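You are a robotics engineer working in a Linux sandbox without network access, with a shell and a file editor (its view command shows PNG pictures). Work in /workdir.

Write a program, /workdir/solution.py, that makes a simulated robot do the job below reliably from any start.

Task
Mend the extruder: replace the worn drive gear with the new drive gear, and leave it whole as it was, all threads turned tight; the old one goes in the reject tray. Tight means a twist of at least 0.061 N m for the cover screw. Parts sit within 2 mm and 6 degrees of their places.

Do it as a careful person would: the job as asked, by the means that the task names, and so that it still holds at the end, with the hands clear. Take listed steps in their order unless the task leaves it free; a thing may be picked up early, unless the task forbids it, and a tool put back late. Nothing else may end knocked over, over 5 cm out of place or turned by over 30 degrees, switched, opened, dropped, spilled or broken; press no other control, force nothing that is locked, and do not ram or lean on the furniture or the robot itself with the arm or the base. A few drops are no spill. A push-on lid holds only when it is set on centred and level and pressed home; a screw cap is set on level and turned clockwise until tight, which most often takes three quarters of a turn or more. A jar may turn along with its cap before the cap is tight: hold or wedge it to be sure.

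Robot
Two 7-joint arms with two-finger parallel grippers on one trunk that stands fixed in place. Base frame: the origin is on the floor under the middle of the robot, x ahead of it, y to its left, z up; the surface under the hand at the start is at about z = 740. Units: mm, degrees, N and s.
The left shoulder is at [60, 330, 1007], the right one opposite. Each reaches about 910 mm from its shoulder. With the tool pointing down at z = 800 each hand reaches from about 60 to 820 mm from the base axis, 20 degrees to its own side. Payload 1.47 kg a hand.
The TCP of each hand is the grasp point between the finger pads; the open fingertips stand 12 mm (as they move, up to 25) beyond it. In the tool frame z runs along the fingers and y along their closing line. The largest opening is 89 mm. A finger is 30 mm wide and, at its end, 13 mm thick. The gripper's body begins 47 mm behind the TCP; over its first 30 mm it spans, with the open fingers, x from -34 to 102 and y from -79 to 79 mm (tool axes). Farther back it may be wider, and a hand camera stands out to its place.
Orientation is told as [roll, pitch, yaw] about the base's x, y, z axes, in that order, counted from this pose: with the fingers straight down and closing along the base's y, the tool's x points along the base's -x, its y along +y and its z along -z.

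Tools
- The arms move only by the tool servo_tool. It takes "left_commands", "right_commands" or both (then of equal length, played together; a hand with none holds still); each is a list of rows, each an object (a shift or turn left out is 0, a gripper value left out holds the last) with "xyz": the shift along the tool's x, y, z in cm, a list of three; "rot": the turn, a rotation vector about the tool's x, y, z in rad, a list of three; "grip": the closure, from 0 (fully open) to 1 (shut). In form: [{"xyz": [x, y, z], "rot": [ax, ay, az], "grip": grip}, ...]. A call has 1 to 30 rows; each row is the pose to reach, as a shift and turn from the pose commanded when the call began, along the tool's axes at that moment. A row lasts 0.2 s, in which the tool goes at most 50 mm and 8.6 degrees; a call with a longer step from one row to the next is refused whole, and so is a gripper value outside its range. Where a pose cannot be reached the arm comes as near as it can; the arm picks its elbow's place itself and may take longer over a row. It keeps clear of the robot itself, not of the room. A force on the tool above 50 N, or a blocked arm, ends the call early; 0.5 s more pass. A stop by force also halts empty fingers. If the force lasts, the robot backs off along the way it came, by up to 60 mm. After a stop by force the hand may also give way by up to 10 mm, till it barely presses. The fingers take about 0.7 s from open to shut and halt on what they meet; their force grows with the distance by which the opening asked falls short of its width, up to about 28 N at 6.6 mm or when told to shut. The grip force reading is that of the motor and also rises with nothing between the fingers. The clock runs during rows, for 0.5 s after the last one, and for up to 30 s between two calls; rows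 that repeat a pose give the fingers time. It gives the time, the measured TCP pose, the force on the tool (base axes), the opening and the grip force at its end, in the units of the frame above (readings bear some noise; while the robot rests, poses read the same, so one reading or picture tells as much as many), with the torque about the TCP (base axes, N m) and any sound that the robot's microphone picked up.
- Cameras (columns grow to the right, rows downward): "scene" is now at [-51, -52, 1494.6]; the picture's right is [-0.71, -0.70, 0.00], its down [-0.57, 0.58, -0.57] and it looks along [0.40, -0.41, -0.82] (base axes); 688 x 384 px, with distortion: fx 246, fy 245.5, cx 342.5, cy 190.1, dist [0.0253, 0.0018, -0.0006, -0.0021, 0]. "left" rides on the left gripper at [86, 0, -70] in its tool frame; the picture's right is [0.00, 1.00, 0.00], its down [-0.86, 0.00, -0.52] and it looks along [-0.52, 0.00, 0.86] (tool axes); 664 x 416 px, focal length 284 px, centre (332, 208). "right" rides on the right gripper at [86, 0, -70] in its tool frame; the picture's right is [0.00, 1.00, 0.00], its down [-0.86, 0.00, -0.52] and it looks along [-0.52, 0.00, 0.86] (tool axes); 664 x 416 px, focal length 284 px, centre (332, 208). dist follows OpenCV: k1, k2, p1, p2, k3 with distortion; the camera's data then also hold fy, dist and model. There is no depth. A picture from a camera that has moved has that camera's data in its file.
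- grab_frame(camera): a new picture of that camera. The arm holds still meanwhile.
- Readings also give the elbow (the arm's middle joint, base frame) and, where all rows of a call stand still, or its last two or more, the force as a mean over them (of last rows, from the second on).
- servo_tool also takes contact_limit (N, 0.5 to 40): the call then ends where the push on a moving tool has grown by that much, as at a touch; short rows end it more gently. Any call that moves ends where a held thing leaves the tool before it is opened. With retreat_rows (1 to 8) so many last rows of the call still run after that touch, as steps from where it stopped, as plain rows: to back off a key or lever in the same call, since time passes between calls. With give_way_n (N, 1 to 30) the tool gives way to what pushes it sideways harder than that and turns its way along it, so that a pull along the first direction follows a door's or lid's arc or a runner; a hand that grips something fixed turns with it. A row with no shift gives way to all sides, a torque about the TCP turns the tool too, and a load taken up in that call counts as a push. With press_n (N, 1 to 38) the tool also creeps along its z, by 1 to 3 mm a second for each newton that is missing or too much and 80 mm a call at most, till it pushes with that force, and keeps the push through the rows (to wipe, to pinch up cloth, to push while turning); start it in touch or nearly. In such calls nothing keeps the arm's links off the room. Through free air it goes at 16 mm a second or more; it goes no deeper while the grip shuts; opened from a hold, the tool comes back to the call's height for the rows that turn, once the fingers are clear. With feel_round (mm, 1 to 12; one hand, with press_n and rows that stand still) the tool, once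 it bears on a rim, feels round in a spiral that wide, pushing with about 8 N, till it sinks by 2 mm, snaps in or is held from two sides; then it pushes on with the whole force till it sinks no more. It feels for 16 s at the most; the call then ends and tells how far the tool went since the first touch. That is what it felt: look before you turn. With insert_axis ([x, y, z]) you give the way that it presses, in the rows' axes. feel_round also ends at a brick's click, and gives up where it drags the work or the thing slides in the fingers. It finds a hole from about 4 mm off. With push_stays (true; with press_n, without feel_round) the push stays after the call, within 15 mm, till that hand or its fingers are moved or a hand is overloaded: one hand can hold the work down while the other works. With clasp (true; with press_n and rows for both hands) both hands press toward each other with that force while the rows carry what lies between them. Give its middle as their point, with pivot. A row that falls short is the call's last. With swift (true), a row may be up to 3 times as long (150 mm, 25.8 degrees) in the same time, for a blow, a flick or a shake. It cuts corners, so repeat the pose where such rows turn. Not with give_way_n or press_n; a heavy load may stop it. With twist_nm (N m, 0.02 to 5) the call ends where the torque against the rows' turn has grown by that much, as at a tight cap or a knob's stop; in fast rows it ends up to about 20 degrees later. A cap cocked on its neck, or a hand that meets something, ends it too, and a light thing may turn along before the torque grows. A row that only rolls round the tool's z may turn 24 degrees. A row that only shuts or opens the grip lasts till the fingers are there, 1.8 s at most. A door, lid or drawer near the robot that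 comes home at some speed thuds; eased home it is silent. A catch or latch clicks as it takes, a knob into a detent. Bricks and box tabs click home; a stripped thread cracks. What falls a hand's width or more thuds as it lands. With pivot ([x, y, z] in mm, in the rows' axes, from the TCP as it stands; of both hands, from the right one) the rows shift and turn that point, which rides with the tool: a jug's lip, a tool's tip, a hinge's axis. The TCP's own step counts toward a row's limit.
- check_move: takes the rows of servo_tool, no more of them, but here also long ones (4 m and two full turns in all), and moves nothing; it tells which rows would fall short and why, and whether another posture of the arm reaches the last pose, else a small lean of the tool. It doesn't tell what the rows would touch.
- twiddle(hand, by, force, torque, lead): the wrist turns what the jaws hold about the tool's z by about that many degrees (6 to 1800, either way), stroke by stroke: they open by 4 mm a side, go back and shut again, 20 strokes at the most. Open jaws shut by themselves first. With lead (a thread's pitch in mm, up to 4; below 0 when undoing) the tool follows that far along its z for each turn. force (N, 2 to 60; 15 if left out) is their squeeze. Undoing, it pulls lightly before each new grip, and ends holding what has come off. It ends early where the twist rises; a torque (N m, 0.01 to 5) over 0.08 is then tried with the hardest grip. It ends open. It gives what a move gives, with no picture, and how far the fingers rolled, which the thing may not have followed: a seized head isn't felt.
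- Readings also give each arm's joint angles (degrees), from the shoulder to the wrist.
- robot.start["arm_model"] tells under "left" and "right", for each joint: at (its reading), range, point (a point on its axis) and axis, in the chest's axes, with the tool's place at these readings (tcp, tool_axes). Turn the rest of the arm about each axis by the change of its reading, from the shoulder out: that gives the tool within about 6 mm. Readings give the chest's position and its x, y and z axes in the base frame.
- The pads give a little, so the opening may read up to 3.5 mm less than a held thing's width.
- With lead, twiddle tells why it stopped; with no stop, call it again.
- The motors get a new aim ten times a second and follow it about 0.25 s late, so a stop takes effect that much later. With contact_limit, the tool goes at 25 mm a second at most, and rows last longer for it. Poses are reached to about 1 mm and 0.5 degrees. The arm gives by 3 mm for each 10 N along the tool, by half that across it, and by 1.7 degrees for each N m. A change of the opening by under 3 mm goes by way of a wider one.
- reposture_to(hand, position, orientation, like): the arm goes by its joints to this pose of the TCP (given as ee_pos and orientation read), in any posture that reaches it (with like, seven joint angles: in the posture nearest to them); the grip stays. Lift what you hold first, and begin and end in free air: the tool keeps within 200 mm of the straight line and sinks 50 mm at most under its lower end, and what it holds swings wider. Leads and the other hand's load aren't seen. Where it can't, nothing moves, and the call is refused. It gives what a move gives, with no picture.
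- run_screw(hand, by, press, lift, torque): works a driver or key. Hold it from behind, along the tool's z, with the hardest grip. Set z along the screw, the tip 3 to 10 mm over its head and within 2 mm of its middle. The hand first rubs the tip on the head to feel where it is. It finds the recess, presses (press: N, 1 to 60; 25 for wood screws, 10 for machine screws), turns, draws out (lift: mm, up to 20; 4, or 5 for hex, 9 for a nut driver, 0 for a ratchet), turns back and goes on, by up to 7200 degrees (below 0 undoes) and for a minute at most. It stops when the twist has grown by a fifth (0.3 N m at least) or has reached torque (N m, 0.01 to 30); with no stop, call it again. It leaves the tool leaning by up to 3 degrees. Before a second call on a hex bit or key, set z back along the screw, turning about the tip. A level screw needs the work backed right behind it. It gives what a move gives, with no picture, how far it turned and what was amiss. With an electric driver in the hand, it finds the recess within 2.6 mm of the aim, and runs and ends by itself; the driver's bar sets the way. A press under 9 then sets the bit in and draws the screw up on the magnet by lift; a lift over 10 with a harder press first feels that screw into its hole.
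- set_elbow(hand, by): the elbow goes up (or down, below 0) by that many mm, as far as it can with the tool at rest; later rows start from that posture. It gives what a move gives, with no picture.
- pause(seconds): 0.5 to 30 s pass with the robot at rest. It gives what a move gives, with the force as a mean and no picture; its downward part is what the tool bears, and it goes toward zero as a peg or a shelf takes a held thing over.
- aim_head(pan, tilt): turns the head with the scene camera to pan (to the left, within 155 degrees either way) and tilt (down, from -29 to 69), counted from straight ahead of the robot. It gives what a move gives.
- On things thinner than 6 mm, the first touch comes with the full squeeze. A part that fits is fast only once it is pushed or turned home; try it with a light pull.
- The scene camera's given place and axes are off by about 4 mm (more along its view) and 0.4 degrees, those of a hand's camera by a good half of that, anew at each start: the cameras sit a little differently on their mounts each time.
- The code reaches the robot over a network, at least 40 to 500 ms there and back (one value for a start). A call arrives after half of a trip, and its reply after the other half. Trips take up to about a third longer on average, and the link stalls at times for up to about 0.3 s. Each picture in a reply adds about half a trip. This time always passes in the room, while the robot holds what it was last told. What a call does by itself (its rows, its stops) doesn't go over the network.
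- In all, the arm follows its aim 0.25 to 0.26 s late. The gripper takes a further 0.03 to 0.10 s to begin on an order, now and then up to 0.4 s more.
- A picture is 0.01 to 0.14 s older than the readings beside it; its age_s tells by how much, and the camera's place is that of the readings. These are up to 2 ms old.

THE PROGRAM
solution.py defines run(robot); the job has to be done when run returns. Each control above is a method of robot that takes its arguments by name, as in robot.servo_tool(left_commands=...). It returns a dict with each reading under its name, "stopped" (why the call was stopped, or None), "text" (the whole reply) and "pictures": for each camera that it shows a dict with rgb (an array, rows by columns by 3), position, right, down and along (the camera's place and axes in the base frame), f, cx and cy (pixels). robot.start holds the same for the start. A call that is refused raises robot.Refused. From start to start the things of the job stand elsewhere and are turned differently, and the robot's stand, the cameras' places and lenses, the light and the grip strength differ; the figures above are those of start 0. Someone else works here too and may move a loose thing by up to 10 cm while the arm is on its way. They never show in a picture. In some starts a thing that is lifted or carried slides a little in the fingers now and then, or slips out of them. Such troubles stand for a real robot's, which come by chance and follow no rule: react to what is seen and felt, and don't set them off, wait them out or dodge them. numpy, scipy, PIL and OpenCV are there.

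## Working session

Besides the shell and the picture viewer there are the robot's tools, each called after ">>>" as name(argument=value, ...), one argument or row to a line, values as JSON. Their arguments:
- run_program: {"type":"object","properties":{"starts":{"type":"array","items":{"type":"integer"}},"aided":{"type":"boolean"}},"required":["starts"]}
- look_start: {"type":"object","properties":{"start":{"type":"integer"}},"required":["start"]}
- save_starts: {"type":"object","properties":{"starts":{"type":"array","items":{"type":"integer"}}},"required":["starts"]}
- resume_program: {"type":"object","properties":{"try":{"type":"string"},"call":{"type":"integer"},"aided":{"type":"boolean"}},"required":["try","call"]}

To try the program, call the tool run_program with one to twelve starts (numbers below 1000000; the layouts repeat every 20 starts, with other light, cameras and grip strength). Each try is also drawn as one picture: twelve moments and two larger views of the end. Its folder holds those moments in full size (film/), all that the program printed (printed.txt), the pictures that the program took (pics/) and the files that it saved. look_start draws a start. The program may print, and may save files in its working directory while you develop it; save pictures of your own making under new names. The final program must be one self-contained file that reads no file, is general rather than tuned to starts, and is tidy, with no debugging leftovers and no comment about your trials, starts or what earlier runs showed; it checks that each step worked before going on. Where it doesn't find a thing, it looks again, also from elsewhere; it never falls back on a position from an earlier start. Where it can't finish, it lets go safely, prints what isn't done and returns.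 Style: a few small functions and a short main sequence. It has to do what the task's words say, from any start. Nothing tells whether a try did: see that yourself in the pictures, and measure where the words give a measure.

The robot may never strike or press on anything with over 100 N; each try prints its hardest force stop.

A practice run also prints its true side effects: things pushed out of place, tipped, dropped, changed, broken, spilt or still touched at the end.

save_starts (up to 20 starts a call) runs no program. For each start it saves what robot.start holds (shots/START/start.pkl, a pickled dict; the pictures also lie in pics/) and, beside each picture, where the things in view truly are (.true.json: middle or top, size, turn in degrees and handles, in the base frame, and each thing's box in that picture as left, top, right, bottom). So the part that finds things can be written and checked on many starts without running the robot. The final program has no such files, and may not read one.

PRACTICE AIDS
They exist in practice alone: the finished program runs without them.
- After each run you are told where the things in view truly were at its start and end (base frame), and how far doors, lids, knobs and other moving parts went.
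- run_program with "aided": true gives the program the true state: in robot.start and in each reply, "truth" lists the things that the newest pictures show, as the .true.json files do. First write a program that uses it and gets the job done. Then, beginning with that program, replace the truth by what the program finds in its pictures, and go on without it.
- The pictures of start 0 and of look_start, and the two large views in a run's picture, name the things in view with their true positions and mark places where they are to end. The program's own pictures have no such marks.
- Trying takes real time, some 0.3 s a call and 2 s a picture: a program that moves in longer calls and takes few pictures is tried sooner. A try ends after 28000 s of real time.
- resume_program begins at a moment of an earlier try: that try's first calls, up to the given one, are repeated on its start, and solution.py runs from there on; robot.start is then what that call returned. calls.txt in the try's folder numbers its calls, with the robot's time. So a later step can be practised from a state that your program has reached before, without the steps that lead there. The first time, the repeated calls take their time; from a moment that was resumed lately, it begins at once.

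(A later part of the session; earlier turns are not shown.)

```bash
cd /workdir && cat mk.sh && cat src/a_base.py && cat src/b_vision.py
```

```text
#!/bin/sh
cd /workdir; cat src/a_base.py src/b_vision.py src/c_arm.py src/d_bench.py src/e_job.py > solution.py
[ "$1" = final ] || cat src/z_dev.py $2 >> solution.py
python -m py_compile solution.py && wc -l solution.py
"""Swap the extruder's worn drive gear for the new one.

Places of things and poses of hands are 4 x 4 frames in the base frame. A hand's heading points
to the camera's side of the gripper, and its fingers lean towards it. Units: mm, degrees, N.
"""
import itertools

import cv2
import numpy as np
from numpy.linalg import inv, norm
from scipy.spatial.transform import Rotation


class Snag(Exception):
    """A step has not gone as planned."""


# ------------------------------------------------------------------ frames

def wrap(angle):
    return (angle + 180.0) % 360.0 - 180.0


def bearing(vector):
    return np.degrees(np.arctan2(vector[1], vector[0]))


def frame(x=0.0, y=0.0, z=0.0, yaw=0.0):
    c, s = np.cos(np.radians(yaw)), np.sin(np.radians(yaw))
    return np.array([[c, -s, 0, x], [s, c, 0, y], [0, 0, 1, z], [0, 0, 0, 1.0]])


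def hand(x=0.0, y=0.0, z=0.0, heading=0.0, lean=0.0):
    c, s = np.cos(np.radians(lean)), np.sin(np.radians(lean))
    return frame(x, y, z, heading) @ [[c, 0, s, 0], [0, -1, 0, 0], [s, 0, -c, 0], [0, 0, 0, 1]]


def tipped(by, height):
    """A turn about the y axis at the given height."""
    return frame(z=height) @ nudge(np.array([0, 0, 0, 0, by, 0]))


def nudge(change):
    """The frame of a shift and a rotation vector."""
    result = frame(*change[:3])
    result[:3, :3] = cv2.Rodrigues(np.radians(change[3:]).astype(float))[0]
    return result


def rotation_of(axes):
    return np.degrees(cv2.Rodrigues(axes[:3, :3].copy())[0][:, 0])


def between(start, goal, share):
    way = inv(start) @ goal
    return start @ nudge(np.r_[way[:3, 3], rotation_of(way)] * share)


def carry(place, points):
    return np.asarray(points, float) @ place[:3, :3].T + place[:3, 3]


def raised(pose, by):
    return frame(z=by) @ pose


def apart(one, other):
    return norm(one[:3, 3] - other[:3, 3])


def at_height(pose, z):
    return raised(pose, z - pose[2, 3])


def line(start, goal, step=40.0):
    """Poses from the start (left out) to the goal, in even steps."""
    count = int(max(apart(start, goal) / step, norm(rotation_of(inv(start) @ goal)) / 7.5)) + 1
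    return [between(start, goal, k / count) for k in range(1, count + 1)]


# ------------------------------------------------------------------ shapes

UNSEEN, TAN, GREY, RED, ORANGE, BRASS, BLUE = range(7)


def outline(box, round_, spacing):
    """Points round a box or the cylinder in it, seen from above, with their outward normals."""
    middle, half = (box[1:4:2] + box[0:4:2]) / 2, (box[1:4:2] - box[0:4:2]) / 2
    if round_:
        angles = np.linspace(0, 2 * np.pi, max(8, int(2 * np.pi * half[0] / spacing)), endpoint=False)
        normals = np.c_[np.cos(angles), np.sin(angles)]
        return middle + half * normals, normals
    points, normals = [], []
    for normal in np.array([[1, 0], [0, 1], [-1, 0], [0, -1]]):
        along = half * np.abs(normal[::-1])
        ticks = np.linspace(-1, 1, 3 + int(2 * along.sum() / spacing))[1:-1]
        points.append(middle + half * normal + ticks[:, None] * along)
        normals.append(np.tile(normal, (len(ticks), 1)))
    return np.vstack(points), np.vstack(normals)


def lifted(points, z):
    return np.c_[points, np.broadcast_to(z, len(points))]


class Part:
    """An upright box (x0, x1, y0, y1, z0, z1) of one colour, or the cylinder that fills it.

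    `rims` are the heights of its sharp outlines; a part without a colour is a hole or a marking.
    """

    def __init__(self, box, colour=None, rims=(), round_=False):
        self.box, self.colour, self.rims, self.round = np.array(box, float), colour, rims, round_

    def skin(self, spacing):
        """Points on the top and the sides, kept off the edges."""
        inner = self.box + np.array([1, -1] * 3) * np.repeat(np.minimum(np.diff(self.box)[::2] / 4, 3), 2)
        ticks = [np.linspace(a, b, 2 + int((b - a) / spacing)) for a, b in inner.reshape(3, 2)]
        top = outline(inner, True, spacing)[0] if self.round else np.array(list(itertools.product(*ticks[:2])))
        ring = outline(self.box, self.round, spacing)[0]
        return np.vstack([lifted(top, self.box[5])] + [lifted(ring, z) for z in ticks[2]])

    def hides(self, points, eye, margin):
        """Which of the points lie behind the part, grown by the margin, as seen from the eye."""
        box, way = self.box + np.outer(margin, [-1, 1] * 3), eye - points + 1e-9
        ends = np.sort([(box[:, 0::2] - points) / way, (box[:, 1::2] - points) / way], axis=0)
        enter, leave = np.maximum(ends[0].max(1), 0), ends[1].min(1)
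        if self.round:
            off = points[:, :2] - (box[:, 0:4:2] + box[:, 1:4:2]) / 2
            nearest = np.clip(-(off * way[:, :2]).sum(1) / (way[:, :2] ** 2).sum(1), enter, leave)
            return (enter < leave) & (norm(off + nearest[:, None] * way[:, :2], axis=1) < (box[:, 1] - box[:, 0]) / 2)
        return enter < leave


def box_points(boxes, spacing):
    """Points on the faces of boxes."""
    points = []
    for box in np.array(boxes, float):
        grid = np.array(list(itertools.product(*[np.linspace(a, b, 2 + int((b - a) / spacing)) for a, b in box.reshape(3, 2)])))
        points.append(grid[np.any((grid == box[0::2]) | (grid == box[1::2]), axis=1)])
    return np.vstack(points)


def disc(x, y, radius, z0, z1, colour=None, rims=()):
    return Part((x - radius, x + radius, y - radius, y + radius, z0, z1), colour, rims, round_=True)


class Model:
    """How a thing looks: spots of known colour on it and round its foot, and points on its edges.

    `mark` tells the patch that gives it away: its colour, its height, its least and greatest area.
    `turn` is the angle after which it looks the same again; `slack` tells how it is free to shift and turn.
    """

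    def __init__(self, parts, spacing, mark=None, ground=TAN, turn=360, slack=(3, 3, 0, 0, 0, 3)):
        self.parts, self.spacing, self.mark, self.turn, self.slack = parts, spacing, mark, turn, slack
        self.solids = [part for part in parts if part.colour]
        foot = parts[0].box + np.array([-1, 1, -1, 1, 0, 0]) * spacing * 0.7
        groups = [(part.skin(spacing * (0.7 if part.colour == RED else 1)), part.colour) for part in self.solids]
        groups += [(lifted(outline(foot, parts[0].round, spacing)[0], foot[4]), ground)] if ground else []
        self.spots = np.vstack([points for points, _ in groups])
        self.colours = np.concatenate([np.full(len(points), colour) for points, colour in groups])
        rims = [(*outline(part.box, part.round, 1.5 if part.round else 2.5), z) for part in parts for z in part.rims]
        self.rims = np.vstack([lifted(points, z) for points, _, z in rims])
        self.normals = np.vstack([lifted(normals, 0) for _, normals, _ in rims])
        self.edges = self.rims - 0.15 * self.normals - [0, 0, 0.65]  # bevelled edges show a little inside and below

    def visible(self, points, eye):
        hidden = np.zeros(len(points), bool)
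        for part in self.solids:
            on_it = np.all((points > part.box[0::2] - 0.6) & (points < part.box[1::2] + 0.6), axis=1)
            hidden |= part.hides(points, eye, np.where(on_it, -0.05, 0.8))
        return ~hidden

    def distance(self, points):
        boxes = np.array([part.box for part in self.solids])
        gaps = np.maximum(boxes[:, 0::2] - points[:, None], points[:, None] - boxes[:, 1::2])
        return np.sqrt((np.maximum(gaps, 0) ** 2).sum(2).min())


def cover_parts(z):
    holes = [disc(x, 21, 2.4, z, z + 9, rims=[z + 9]) for x in (-14.3, 14.3)]
    return [Part((-21, 21, -26, 29, z, z + 9), GREY, [z, z + 9])] + holes


def gear_parts(z, colour):
    return [disc(0, 0, 8, z, z + 15, colour, [z, z + 15]), disc(0, 0, 2.6, z, z + 15, rims=[z, z + 15])]


def gear_models(colour):
    """A gear that stands, and one that lies on its side."""
    return [Model(gear_parts(0, colour), 3.5, (colour, 12, 30, 700), None, 0, slack)
            for slack in ((3, 3, 0, 0, 0, 0), (0, 3, 3, 6, 0, 0))]


BODY = [Part((-59.6, 59.6, -49.6, 49.5, 0, 12), GREY, [12]),
        Part((-26, 26, -21, 21, 12, 52), GREY),
        Part((-21, 21, -26, 29, 52, 56), RED),
        Part((-21, 21, 13, 29, 56, 72), RED, [72]),
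        Part((-21, 38, -26, -18.2, 56, 71.6), RED, [71.6])]
SCREW_HEAD = disc(0, 21, 4.25, 81, 86, GREY, [86])
CLOSED = Model(BODY + cover_parts(72) + [SCREW_HEAD], 11, (RED, 62, 60, 4000))
OPENED = Model(BODY + [disc(0, 21, 2.6, 56, 72, rims=[72])], 11, (RED, 62, 60, 5000))
COVER = Model(cover_parts(0), 6, (GREY, 9, 1000, 4000), turn=180)
STRAY_COVER = Model(cover_parts(0), 6, (GREY, 9, 1000, 4000), None, slack=(3, 3, 3, 5, 5, 3))
NEW_GEAR, LYING_NEW_GEAR = gear_models(BRASS)
WORN_GEAR, LYING_WORN_GEAR = gear_models(TAN)
TRAY = Model([Part((-45, 45, -35, 35, 0, 22), ORANGE, [22])], 9, (ORANGE, 15, 1200, 12000), turn=180)
DRIVER = Model([disc(0, 0, 11, 0, 52, GREY), disc(0, 0, 12, 52, 120, BLUE, [120])], 8, (BLUE, 100, 100, 3000), turn=0)
BARE = Model([Part((-55, 55, -45, 45, -1, 0), TAN, [0])], 2.5, ground=None)
BOARD_HALF = np.array([160, 350])
BOARD = Model([Part((-160, 160, -350, 350, -8, 0), TAN, [0])], 30, ground=GREY, turn=180)
LEAFLET = Model([Part((185 + 0.35 * z, 500, -600, 600, z, z + 66), GREY, [z]) for z in (0, 66, 132, 198)], 200)


# ------------------------------------------------------------------ seeing

def tip_reach(opening):
    """How far the fingertips stand beyond the TCP."""
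    return np.interp(opening, [0, 8, 18, 27, 40, 53, 71, 89], [24.3, 24.9, 25.3, 25.1, 24.2, 22.2, 18.6, 12.3])


def finger_boxes(opening):
    half, tip = opening / 2, tip_reach(opening)
    one = [(-9, 9, half, half + 7, tip - 20, tip), (-15, 15, half, half + 13, tip - 60, tip - 18),
           (-18, 18, half + 3, half + 26, tip - 75, tip - 45)]
    return np.array(one + [(x0, x1, -y1, -y0, z0, z1) for x0, x1, y0, y1, z0, z1 in one])


CAMERA = np.array([[0, -0.8557, -0.5175, 85.7], [1, 0, 0, 0], [0, -0.5175, 0.8557, -70], [0, 0, 0, 1]])


def board_grid(spacing, inset):
    ticks = [np.arange(inset - half, half - inset, spacing) for half in BOARD_HALF]
    return np.stack(np.meshgrid(*ticks, 0), -1).reshape(-1, 3)


class View:
    """A hand camera's picture, its pixels sorted by colour; the board serves as the colour standard."""

    def __init__(self, picture, mount, opening, board, inset=15):
        self.image = picture["rgb"].astype(np.float32)
        self.focal, self.centre = picture["f"], np.array([picture["cx"], picture["cy"]])
        self.given = np.eye(4)
        self.given[:3] = np.array([picture[key] for key in ("right", "down", "along", "position")]).T
        self.camera = self.given @ mount
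        self.free = np.pad(np.ones(np.array(self.image.shape[:2]) - 6, np.uint8), 3)
        self.colours = self.free
        self.blank(self.given @ inv(CAMERA), finger_boxes(opening))
        self.sort_colours(board, inset)

    def blank(self, place, boxes):
        """Leave out what lies behind these boxes."""
        for box in boxes:
            corners = self.project(carry(place, box_points([box + [-1, 1, -1, 1, -1, 1]], 1000)))
            cv2.fillConvexPoly(self.free, cv2.convexHull(corners.round().astype(np.int32)), 0)
        self.colours = self.colours * self.free

    def project(self, points, camera=None):
        local = carry(inv(self.camera if camera is None else camera), points)
        return self.centre + self.focal * local[..., :2] / np.maximum(local[..., 2:], 1)

    def pick(self, layer, pixels):
        pixels = np.clip(pixels + 0.5, 0, np.array(layer.shape[1::-1]) - 1).astype(int)
        return layer[pixels[..., 1], pixels[..., 0]]

    def sample(self, layer, points):
        return self.pick(layer, self.project(points))

    def cast(self, pixel, z):
        """The point at a given height that a pixel shows, and the size of the pixel there."""
        ray = self.camera[:3, :3] @ np.r_[(pixel - self.centre) / self.focal, 1]
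        depth = (z - self.camera[2, 3]) / min(ray[2], -0.01)
        return self.camera[:3, 3] + depth * ray, depth / self.focal

    def sort_colours(self, board, inset):
        red, green, blue = np.log(cv2.GaussianBlur(self.image, (0, 0), 0.7) + 8).transpose(2, 0, 1)
        tones = np.dstack([red - green, green - blue, (red + green + blue) / 3])
        grid = carry(board, board_grid(4, inset))
        samples = self.sample(tones, grid)[self.sample(self.free, grid) > 0]
        redder, yellower, lighter = (tones - np.median(samples if len(samples) else tones.reshape(-1, 3), 0)).transpose(2, 0, 1)
        rules = {RED: (redder > 0.3) & (yellower < 0.15 * redder),
                 BRASS: (yellower > np.where(lighter > 0.45, -0.03, 0.14)) & (yellower > 1.7 * redder),
                 ORANGE: redder > 0.2,
                 BLUE: (redder < -0.35) & (yellower < -0.35),
                 TAN: (redder + yellower > -0.11) & (lighter < 0.45)}
        self.colours = self.free * np.select(list(rules.values()), list(rules), GREY).astype(np.uint8)
        self.tones, self.lighter = tones, lighter.astype(np.float32)
        self.rough = cv2.dilate(np.abs(lighter - cv2.GaussianBlur(lighter, (0, 0), 2.5)), np.ones((5, 5)))

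    def patches(self, colour, level, height):
        """Each patch of a colour as the place of a thing that shows it at that height, and its area."""
        _, _, stats, middles = cv2.connectedComponentsWithStats((self.colours == colour).astype(np.uint8))
        for pixels, middle in zip(stats[1:, cv2.CC_STAT_AREA], middles[1:]):
            point, size = self.cast(middle, level + height)
            yield frame(*point[:2], level), pixels * size ** 2

    def specks(self):
        """The pixels round which there is something small to be seen."""
        mask = cv2.erode(self.free, np.ones((13, 13)))
        found = cv2.goodFeaturesToTrack(self.lighter, 120, 0.001, 8, mask=mask, blockSize=15)
        return [] if found is None else found[:, 0]

    def usable(self, model, place):
        eye = carry(inv(place), self.camera[:3, 3])
        return model.visible(model.rims, eye) & (self.sample(self.free, carry(place, model.edges)) > 0)

    def trace(self, model, place, chosen):
        """The chosen points of the model's edges as pixels, and the directions along and across the edges."""
        points = model.edges[chosen]
        pixels = self.project(carry(place, points))
        along = self.project(carry(place, points + 0.1 * np.cross(model.normals[chosen], [0, 0, 1]))) - pixels
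        along /= norm(along, axis=1, keepdims=True)
        return pixels, along, along[:, ::-1] * [-1, 1]

    def find_edges(self, model, place, reach):
        """Points on the model's edges, where the picture has them, and the edges' normals there."""
        usable = self.usable(model, place)
        points, (pixels, along, across) = model.edges[usable], self.trace(model, place, usable)
        if not len(points):
            return points, pixels, across
        ticks = np.arange(-reach - 1, reach + 1.01, 0.25)
        rungs = [pixels[:, None] + ticks[:, None] * across[:, None] + k * along[:, None] for k in (-0.8, 0, 0.8)]
        profile = sum(cv2.remap(self.image, rung.astype(np.float32), None, cv2.INTER_CUBIC) for rung in rungs) / 3
        slope, ticks = norm(profile[:, 4:] - profile[:, :-4], axis=2), ticks[3:-3]
        before, here, after = slope[:, :-2], slope[:, 1:-1], slope[:, 2:]
        strength = ((here > before) & (here >= after)) * here * np.exp(-0.5 * (ticks / reach) ** 2)
        offsets = ticks + 0.125 * (before - after) / np.minimum(before - 2 * here + after, -1e-6)
        offset, found = offsets[np.arange(len(points)), strength.argmax(1)], strength.max(1) > 5
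        return points[found], (pixels + offset[:, None] * across)[found], across[found]


def likeness(views, model, place, shifts=np.zeros((1, 3))):
    """How well the colours bear out the thing at this place, at most 1; one figure for each shift of it."""
    right, seen, expected = 0, 0, 0
    for view in views:
        visible = model.visible(model.spots, carry(inv(place), view.camera[:3, 3]))
        wanted = model.colours[visible]
        groups = (wanted[:, None] == np.unique(model.colours)).astype(np.float32)
        found = view.sample(view.colours, carry(place, model.spots[visible]) + shifts[:, None])
        right, seen = right + (found == wanted) @ groups, seen + (found != UNSEEN) @ groups
        expected = expected + groups.sum(0) / len(views)
    return np.prod((right + 0.1) / np.maximum(seen + 0.1, 0.35 * expected), axis=1) ** (1 / len(expected))


def sharpness(views, model, place, shifts=np.zeros((1, 3))):
    """How clearly the pictures show the thing's edges at this place, at most 1; one figure for each shift of it."""
    marks = []
    for view in views:
        visible = model.visible(model.rims, carry(inv(place), view.camera[:3, 3]))
        pixels = view.project(carry(place, model.edges[visible]) + shifts[:, None])
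        along, across = (norm(view.pick(view.tones, pixels + 1.4 * way) - view.pick(view.tones, pixels - 1.4 * way), axis=2)
                         for way in view.trace(model, place, visible)[1:])
        free = view.pick(view.free, pixels)
        marks.append((free * across / (across + along + 0.04)).sum(1) / np.maximum(free.sum(1), 0.7 * visible.sum() + 1))
    return np.mean(marks, axis=0)


def grid(reach, step):
    ticks = np.arange(-(reach // step), reach // step + 1) * step
    return np.stack(np.meshgrid(ticks, ticks, 0), -1).reshape(-1, 3)


def recognise(views, guesses):
    """Out of rough (model, place) guesses, the one that edges and colours bear out best, made exact, and its mark."""
    def marks(model, place, shifts=np.zeros((1, 3))):
        return sharpness(views, model, place, shifts) * likeness(views, model, place, shifts)

    shifts, rough = grid(7.5, 1.5), []
    for model, place in guesses:
        if likeness(views, model, place, shifts[::7]).max() > 0.4:
            found = marks(model, place, shifts)
            rough.append((found.max(), model, frame(*shifts[found.argmax()]) @ place))
    rough.sort(key=lambda match: -match[0])
    exact = [(model, fit(views, model, [place] * len(views), model.slack)[0]) for _, model, place in rough[:12]]
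    return max(((*match, marks(*match)[0]) for match in exact), key=lambda match: match[2], default=(None, None, 0.0))


def search(views, model, around, reach, step, turn):
    """The best match on a level grid of places round a given one, and its likeness."""
    shifts = grid(reach, step)
    turn_step = np.degrees(step / model.parts[0].box[1:4:2].max()) * 1.3
    count = int(min(turn, model.turn / 2) / turn_step + 0.5)
    places = [around @ frame(yaw=k * turn_step) for k in range(-count, count + 1)]
    scores = np.array([likeness(views, model, place, shifts) for place in places])
    turns, moves = np.nonzero(scores >= scores.max() - 1e-6)
    return frame(*shifts[moves].mean(0)) @ places[turns[len(turns) // 2]], scores.max()


def hunt(views, model, board, margin=15):
    """The best match of the thing anywhere on the board, and its likeness."""
    colour, height, least, most = model.mark
    seeds = [place for view in views for place, area in view.patches(colour, board[2, 3], height)
             if least < area < most and np.all(np.abs(carry(inv(board), place[:3, 3])[:2]) < BOARD_HALF + margin)]
    seeds = [seed for k, seed in enumerate(seeds) if all(apart(seed, other) > model.spacing for other in seeds[:k])]
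    matches = [search(views, model, seed, 4 * model.spacing, model.spacing, 180) for seed in seeds]
    matches = [search(views, model, place, model.spacing, model.spacing / 4, 12) for place, _ in matches]
    return max(matches, key=lambda match: match[1], default=(None, 0.0))


def fit(views, model, guesses, slack, mount_slack=np.zeros(6)):
    """Lay the model's edges on those in the pictures, within the slack of each shift and turn.

    Takes a guess of the place for each picture. Returns the place, the correction of the camera's
    mount, and the share of the edges that the worst picture bears out.
    """
    slack, cameras = np.r_[slack, mount_slack], [view.camera for view in views]
    loose, change, first = np.diag(slack)[slack > 0], np.zeros(np.count_nonzero(slack)), guesses[0]

    def solution(change):
        return first @ nudge((change @ loose)[:6]), nudge((change @ loose)[6:])

    def misfits(change):
        place, mount = solution(change)
        return [((view.project(carry(place, points), camera @ mount) - pixels) * across).sum(1)
                for view, camera, (points, pixels, across) in zip(views, cameras, edges)]

    for reach in (3, 3, 2, 2, 1.5):
        edges = [view.find_edges(model, guess, reach) for view, guess in zip(views, guesses)]
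        for tolerance in (4 * reach, reach, reach / 4, reach / 4):
            misfit = np.concatenate(misfits(change))
            slopes = np.array([np.concatenate(misfits(change + 0.01 * unit)) - misfit for unit in np.eye(len(change))]) / 0.01
            weighted = slopes / (1 + (misfit / tolerance) ** 2)
            change -= np.linalg.solve(weighted @ slopes.T + np.eye(len(change)), weighted @ misfit + change)
        place, mount = solution(change)
        guesses = [camera @ inv(camera @ mount) @ place for camera in cameras]
    return place, mount, min(np.sum(np.abs(part) < 0.8) / max(view.usable(model, guess).sum(), 15)
                             for view, guess, part in zip(views, guesses, misfits(change)))


def pinpoint(view, model, around):
    """The exact place of a thing that is about at a given one, and whether the picture bears it out."""
    rough, _ = search([view], model, around, 12, min(3, model.spacing / 3), 6)
    guesses = [around, rough] + [frame(x, y) @ rough for x, y in itertools.product((-1.5, 1.5), repeat=2)]
    place, _, support = max((fit([view], model, [guess], model.slack) for guess in guesses), key=lambda result: result[2])
    return place, support > 0.25 and likeness([view], model, place)[0] > 0.72
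```

```bash
cd /workdir && cat src/c_arm.py && cat src/d_bench.py
```

```text
# ------------------------------------------------------------------ the arms

HOVER = 1085.0
HAND_BODY = [(-36, 36, -62, 62, -150, -47), (36, 104, -28, 28, -110, -47), (-48, 48, -48, 48, -260, -150)]


def hand_points(opening):
    half, tip = opening / 2, tip_reach(opening)
    fingers = [(-15, 15, -half - 13, half + 13, tip - 45, tip), (-18, 18, -half - 35, half + 35, -77, tip - 45)]
    return np.vstack([box_points(fingers, 10), box_points(HAND_BODY, 24)])


class Arm:
    """One arm with its newest readings, in the frame of its camera's data."""

    def __init__(self, robot, side, rest):
        self.robot, self.side, self.rest = robot, side, rest
        self.model = {key: np.array(value, float) for key, value in robot.start["arm_model"][side].items()}
        self.chest = frame(*robot.start["chest position"])
        self.shoulder = carry(self.chest, self.model["point"][0])
        self.mount, self.calibrated, self.offsets = np.eye(4), False, [np.zeros(3)]
        self.reply, self.sounds = None, ""
        self.note(robot.start)

    def note(self, reply):
        self.sounds += (reply is not self.reply and reply.get("heard")) or ""
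        self.reply, self.opening = reply, reply[self.side + "_width"]
        self.joints = np.array(reply[self.side + "_joint angles"], float)
        self.pose = frame(*(reply[self.side + "_ee_pos"] + np.mean(self.offsets[-6:], axis=0)))
        self.pose[:3, :3] = Rotation.from_euler("xyz", reply[self.side + "_orientation"], degrees=True).as_matrix() * [-1, 1, -1]
        self.aim, self.force = self.pose, reply[self.side + "_contact_force"]
        return reply["stopped"]

    def picture(self):
        picture = self.robot.grab_frame(camera=self.side)["pictures"][self.side]
        self.offsets.append(picture["position"] - self.pose[:3, :3] @ CAMERA[:3, 3] - self.reply[self.side + "_ee_pos"])
        slack = inv(self.pose) @ self.aim
        self.note(self.reply)
        self.aim = self.pose @ slack
        return picture

    def call(self, control, **arguments):
        """Work a control of the robot. Returns why the arm was stopped, or None."""
        try:
            return self.note(getattr(self.robot, control)(**arguments))
        except self.robot.Refused as refusal:
            raise Snag(f"the {self.side} arm has refused: {refusal}") from refusal

    def servo(self, rows, **options):
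        return self.call("servo_tool", **{self.side + "_commands": rows}, **options)

    def glide(self, goal, step, **options):
        """Go along a straight line. Returns why the arm was stopped, or None."""
        path = line(self.aim, goal, step)
        while path:
            part, path = path[:22], path[22:]
            shifts = [inv(self.aim) @ pose for pose in part + part[-1:] * (0 if path else 2)]
            stopped = self.servo([{"xyz": (shift[:3, 3] / 10).tolist(), "rot": np.radians(rotation_of(shift)).tolist()}
                                  for shift in shifts], **options)
            if stopped or apart(self.pose, part[-1]) > 6 + step / 2:
                return stopped or "it fell short"
            self.aim = between(part[-1], self.pose, 0.35)
        return None

    def move(self, goal, step=40.0):
        stopped = self.glide(goal, step)
        if stopped:
            raise Snag(f"the {self.side} arm was stopped: {stopped}")

    def settle(self, goal):
        for _ in range(4):
            self.move(goal, step=10)
            if apart(self.pose, goal) < 0.7:
                break

    def feel(self, goal, force=3.0, step=2.0):
        """Go slowly towards the goal, until something is met. Returns how far above the goal that was."""
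        return self.pose[2, 3] - goal[2, 3] if self.glide(goal, step, contact_limit=force) else 0.0

    def press(self, force, **options):
        return self.servo([{}] * 6, press_n=force, insert_axis=(-self.pose[2, :3]).tolist(), **options)

    def open(self, opening):
        if abs(opening - self.opening) > 1 or opening == 0:
            slack = inv(self.pose) @ self.aim
            self.servo([{"grip": float(1 - opening / 89)}])
            self.aim = self.pose @ slack

    def shut(self):
        self.open(0)

    def twiddle(self, **options):
        return self.call("twiddle", hand=self.side, force=15, **options)

    def azimuth(self, place):
        return bearing(place[:3, 3] - self.shoulder)

    def hover(self, pose):
        """The pose, drawn up and towards the shoulder to where the arm may swing freely."""
        out = (carry(pose, [0, 0, -247]) - self.shoulder)[:2]
        return at_height(frame(*(out * min(0, 500 / norm(out) - 1))) @ pose, HOVER)

    def rise(self, height):
        if self.pose[2, 3] < height - 3:
            self.move(at_height(self.aim, height))

    def swing(self, pose, joints):
        """Go to a pose by way of the hovering height, taking on the given posture there."""
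        if self.pose[2, 3] < HOVER - 30:
            self.move(self.hover(self.aim))
        self.reposture(self.hover(pose), joints)
        if apart(self.hover(pose), pose) > 1:
            self.move(pose)

    def straighten(self):
        """Hover with the elbow upright."""
        self.swing(self.hover(self.aim), next(self.postures(self.aim)))

    def reposture(self, pose, joints, splits=2):
        """Go to a pose by the joints; where the robot finds no way, go by the posture halfway there."""
        angles = Rotation.from_matrix(pose[:3, :3] * [-1, 1, -1]).as_euler("xyz", degrees=True)
        try:
            self.call("reposture_to", hand=self.side, position=pose[:3, 3].tolist(), orientation=angles.tolist(),
                      like=joints.tolist())
        except Snag:
            if not splits:
                raise
            halfway = (self.joints + joints) / 2
            self.reposture(self.hover(self.links(halfway)[0]), halfway, splits - 1)
            self.reposture(pose, joints, splits - 1)
        if apart(self.pose, pose) > 15:
            raise Snag(f"the {self.side} arm was stopped: {self.reply['stopped']}")

    def links(self, joints):
        """The tool's frame, and the axis of each joint and a point on it."""
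        turn, shift, axes, points = np.eye(3), self.chest[:3, 3], [], []
        for point, axis, angle in zip(self.model["point"], self.model["axis"], np.radians(joints - self.model["at"])):
            axes.append(turn @ axis)
            points.append(turn @ point + shift)
            turn = turn @ cv2.Rodrigues(axis * angle)[0]
            shift = points[-1] - turn @ point
        tool = frame(*(turn @ self.model["tcp"] + shift))
        tool[:3, :3] = turn @ self.model["tool_axes"].T
        return tool, np.array(axes), np.array(points)

    def bones(self, joints):
        """Points along the forearm and the hand."""
        tool, _, points = self.links(joints)
        return np.vstack([np.linspace(points[3], points[4], 4), np.linspace(points[6], tool[:3, 3], 3)])

    def rehearse(self, joints, route):
        """Follow a route in thought, with the least motion of the joints.

        Yields the joint angles and how easy the posture is (1 easy, below 0 impossible).
        """
        for start, goal in zip([self.links(joints)[0]] + route, route):
            for pose in line(start, goal) + [goal]:
                tool, axes, points = self.links(joints)
                rates = np.vstack([np.cross(axes, tool[:3, 3] - points).T / 300, axes.T])
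                error = np.r_[(pose - tool)[:3, 3] / 300, np.radians(rotation_of(pose @ inv(tool)))]
                joints = joints + np.degrees(rates.T @ np.linalg.solve(rates @ rates.T + 1e-4 * np.eye(6), error))
                room = min((joints - self.model["range"][:, 0]).min(), (self.model["range"][:, 1] - joints).min())
                agility = np.sqrt(abs(np.linalg.eigvalsh(rates @ rates.T)[0]))
                yield joints, min((room - 4) / 16, (agility - 0.1) / 0.1, (points[3, 2] - 1080) / 50)

    def postures(self, pose):
        """Joint angles for the hovering pose over a pose, with the elbow swung more and more to a side."""
        azimuth = self.azimuth(pose)
        mirror, roll = self.model["axis"][0, 2], wrap(azimuth - bearing(pose[:, 1]) - 90)
        for swivel in (0, 25, -25, 50, -50):
            for turn in [roll] + [roll - 360 * np.sign(roll)] * int(abs(roll) > 150):
                upright = np.array([mirror * azimuth - swivel, 5, swivel, 95, 0, 90, mirror * turn])
                yield list(self.rehearse(upright, [self.hover(pose)]))[-1][0]


# ------------------------------------------------------------------ the workbench

OVER = 160.0
LOOKOUTS = [("left", 380, 230), ("right", 380, -170), ("right", 430, 20), ("right", 300, -260), ("left", 300, 300)]


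class Bench:
    """The two arms, and what is known of the things in front of them.

    Things are known by name: `places` has those that stand by themselves, `mounted` those that sit on
    the extruder, and `lost` those that have to be looked for. The working arm may hold a load in a grip.
    """

    def __init__(self, robot):
        self.arms = {"right": Arm(robot, "right", hand(330, -480, HOVER, -30)),
                     "left": Arm(robot, "left", hand(330, 320, HOVER, -10))}
        self.arm, self.load, self.grip = self.arms["right"], None, None
        self.board = frame(470, -30, 748)
        self.models = {"extruder": CLOSED, "tray": TRAY, "new gear": NEW_GEAR, "driver": DRIVER}
        self.places, self.mounted, self.lost = {}, {"cover", "worn gear"}, set(self.models)
        self.views, self.bumps, self.dice, self.retrying = [], [], np.random.default_rng(0), False

    @property
    def level(self):
        return self.board[2, 3]

    @property
    def holding(self):
        return self.load is not None and abs(self.arm.opening - self.load.width) < 2.5

    def over(self, pose):
        return at_height(pose, self.level + OVER)

    def other(self, arm):
        return next(other for other in self.arms.values() if other is not arm)

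    def look(self):
        self.views.append(View(self.arm.picture(), self.arm.mount, self.arm.opening, self.board))
        return self.views[-1]

    def record(self, name, model=None, place=None, mounted=False, lost=False):
        """Note where a part is now; without a place, it is in the hand or on the extruder."""
        self.places.pop(name, None)
        if place is not None:
            self.places[name], self.models[name] = place, model
        self.mounted = self.mounted | {name} if mounted else self.mounted - {name}
        self.lost = self.lost | {name} if lost else self.lost - {name}
        self.models["extruder"] = CLOSED if "cover" in self.mounted else OPENED

    # -------------------------------------------------------------- planning

    def clearance(self, pose, points, ignore=()):
        points = carry(pose, points)
        things = [(LEAFLET, self.board)] + [(self.models[name], place) for name, place in self.places.items()
                                            if name not in ignore and apart(place, pose) < 330]
        return min(model.distance(carry(inv(place), points)) for model, place in things)

    def haul(self, start, goal, points, floor=0, ignore=()):
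        """The lowest clear way from one pose to another, not under the floor; None if there is none."""
        poses, heights = [start] + line(start, goal, 25), [self.level + z for z in (66, 96, 134, 175) if z > floor]
        lowest = [next((z for z in heights if self.clearance(at_height(pose, z), points, ignore) > 11), None) for pose in poses]
        if None in lowest:
            return None
        route = []
        for z, legs in itertools.groupby(range(len(poses) - 1), lambda k: max(lowest[k:k + 2])):
            legs = list(legs)
            route += [at_height(poses[legs[0]], z), at_height(poses[legs[-1] + 1], z)]
        return route

    def ease(self, arm, joints, route, partner, enough=-np.inf):
        """How well a posture suits a route, at most 1; it keeps off the other arm and the left wall."""
        wall = max(385, self.board[1, 3] + BOARD_HALF[1] + 65)

        def room(joints, wall):
            bones = arm.bones(joints)
            return min((wall - bones[:, 1].max()) / 10, (norm(bones[:, None] - partner, axis=2).min() - 170) / 40)

        way_in = np.linspace(arm.joints, joints, 7)[1:]
        ease = min(1, *[room(step, max(wall, arm.bones(arm.joints)[:, 1].max() + 6)) for step in way_in])
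        for step, posture in arm.rehearse(joints, route):
            ease = min(ease, posture, room(step, wall))
            if ease <= enough:
                break
        return ease

    def easiest(self, choices, resting=True):
        """The easiest out of (arm, plan, route) choices, the earlier preferred, with the posture to begin in."""
        best, most = None, 0.0
        for arm, plan, route in choices:
            other = self.other(arm)
            partner = other.bones(next(other.postures(other.rest)) if resting else other.joints)
            for joints in arm.postures(route[0]):
                ease = self.ease(arm, joints, route, partner, most + 0.05)
                if ease > most + 0.05:
                    best, most = (arm, plan, route, joints), ease
                if most > 0.9:
                    return best
        if best is None:
            raise Snag("no arm has a clear way there")
        return best

    def visit(self, arm, poses):
        """Send one arm to the easiest of these poses."""
        arm.rise(self.level + OVER)
        _, pose, _, joints = self.easiest(((arm, pose, [pose]) for pose in poses), resting=False)
        self.arm = arm
        arm.swing(pose, joints)

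    def stow(self, arm):
        if apart(arm.pose, arm.rest) > 15:
            self.visit(arm, [arm.rest])

    def begin(self, plans, route_of):
        """Pick an arm and a plan, and bring the open hand to the start of the plan's route."""
        if self.retrying:
            plans = [plans[k] for k in self.dice.permutation(len(plans))]
        routes = ((arm, plan, route_of(arm, plan)) for arm in (self.arm, self.other(self.arm)) for plan in plans)
        arm, plan, route, joints = self.easiest(choice for choice in routes if choice[2])
        self.stow(self.other(arm))
        self.arm = arm
        arm.rise(self.level + OVER)
        arm.open(89)
        if not arm.calibrated:
            self.calibrate(arm)
            return self.begin(plans, route_of)
        arm.swing(route[0], joints)
        return plan

    # -------------------------------------------------------------- finding things

    def lookouts(self):
        """Pictures of the board from one lookout after the other."""
        for side, x, y in LOOKOUTS:
            arm = self.arms[side]
            if self.views:
                self.stow(self.other(arm))
            self.visit(arm, [hand(x, y, HOVER, heading, 31) for heading in (0, -20, 20)])
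            arm.open(89)
            yield arm.picture(), arm.mount, arm.opening

    def survey(self):
        """Find the board, and those of the things that stand on it from the start which are lost."""
        pictures, names = [], [name for name in ("extruder", "tray", "driver", "new gear") if name in self.lost]
        self.arms["left"].straighten()
        for picture in self.lookouts():
            pictures.append(picture)
            if len(pictures) < 2:
                continue
            views = [View(*picture, self.board, inset=70) for picture in pictures]
            board, _ = search(views, BOARD, self.board, 270, 30, 15)
            board, score = search(views, BOARD, board, 30, 6, 4)
            if score > 0.75:
                self.board, self.views = board, [View(*picture, board) for picture in pictures]
                if all([self.spot(self.views, name) for name in names]):
                    return
        for name in self.lost & {"extruder", "tray"}:
            raise Snag(f"the {name} is not to be seen")

    def spot(self, views, name):
        """Look for a thing all over the board. Returns whether it is there."""
        place, score = hunt(views, self.models[name], self.board)
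        if score > 0.6:
            self.places[name] = place
            self.lost.discard(name)
        return score > 0.6

    def track(self, name, view=None):
        """Measure a thing anew from where the hand is. Returns how far it was from where it was expected."""
        view, model, before = view or self.look(), self.models[name], self.places[name]
        place, seen = pinpoint(view, model, before)
        if not seen and model in (CLOSED, OPENED, TRAY, NEW_GEAR) and self.spot([view], name):
            place, seen = pinpoint(view, model, self.places[name])
        if not seen:
            self.lost.add(name)
            raise Snag(f"the {name} is not where it was")
        self.places[name] = place
        turned = np.radians(norm(rotation_of(inv(before) @ place))) if model.turn else 0
        return apart(before, place) + model.parts[0].box[1] * turned

    def calibrate(self, arm):
        """Learn how the camera sits on the hand, from the extruder as seen from four sides."""
        model, views, guesses = self.models["extruder"], [], []
        for side, lean in ((0, 0), (-90, 40), (90, 40), (155, 0)):
            middle = self.places["extruder"][:3, 3]
            azimuth = arm.azimuth(self.places["extruder"])
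            self.visit(arm, [self.over(frame(*middle, azimuth) @ hand(-back, 0, 0, heading, lean * share))
                             for share in (1, 0.7, 0.3) for back in (0, 60) for heading in (side, side * 0.75)])
            views.append(self.look())
            if self.track("extruder", views[-1]) > 22 and guesses:
                raise Snag("the extruder has been moved")
            guesses.append(fit(views[-1:], model, [self.places["extruder"]], (3, 3, 3, 0, 0, 3))[0])
        place, mount, support = fit(views, model, guesses, (3, 3, 3, 0, 0, 3), (3, 3, 3, 0.3, 0.3, 0.3))
        if support < 0.5:
            raise Snag("the pictures of the extruder disagree")
        arm.mount, arm.calibrated = arm.mount @ mount, True
        rise = place[2, 3] - self.level
        self.board = raised(self.board, rise)
        self.places = {name: raised(other, rise) for name, other in self.places.items()} | {"extruder": place}
```

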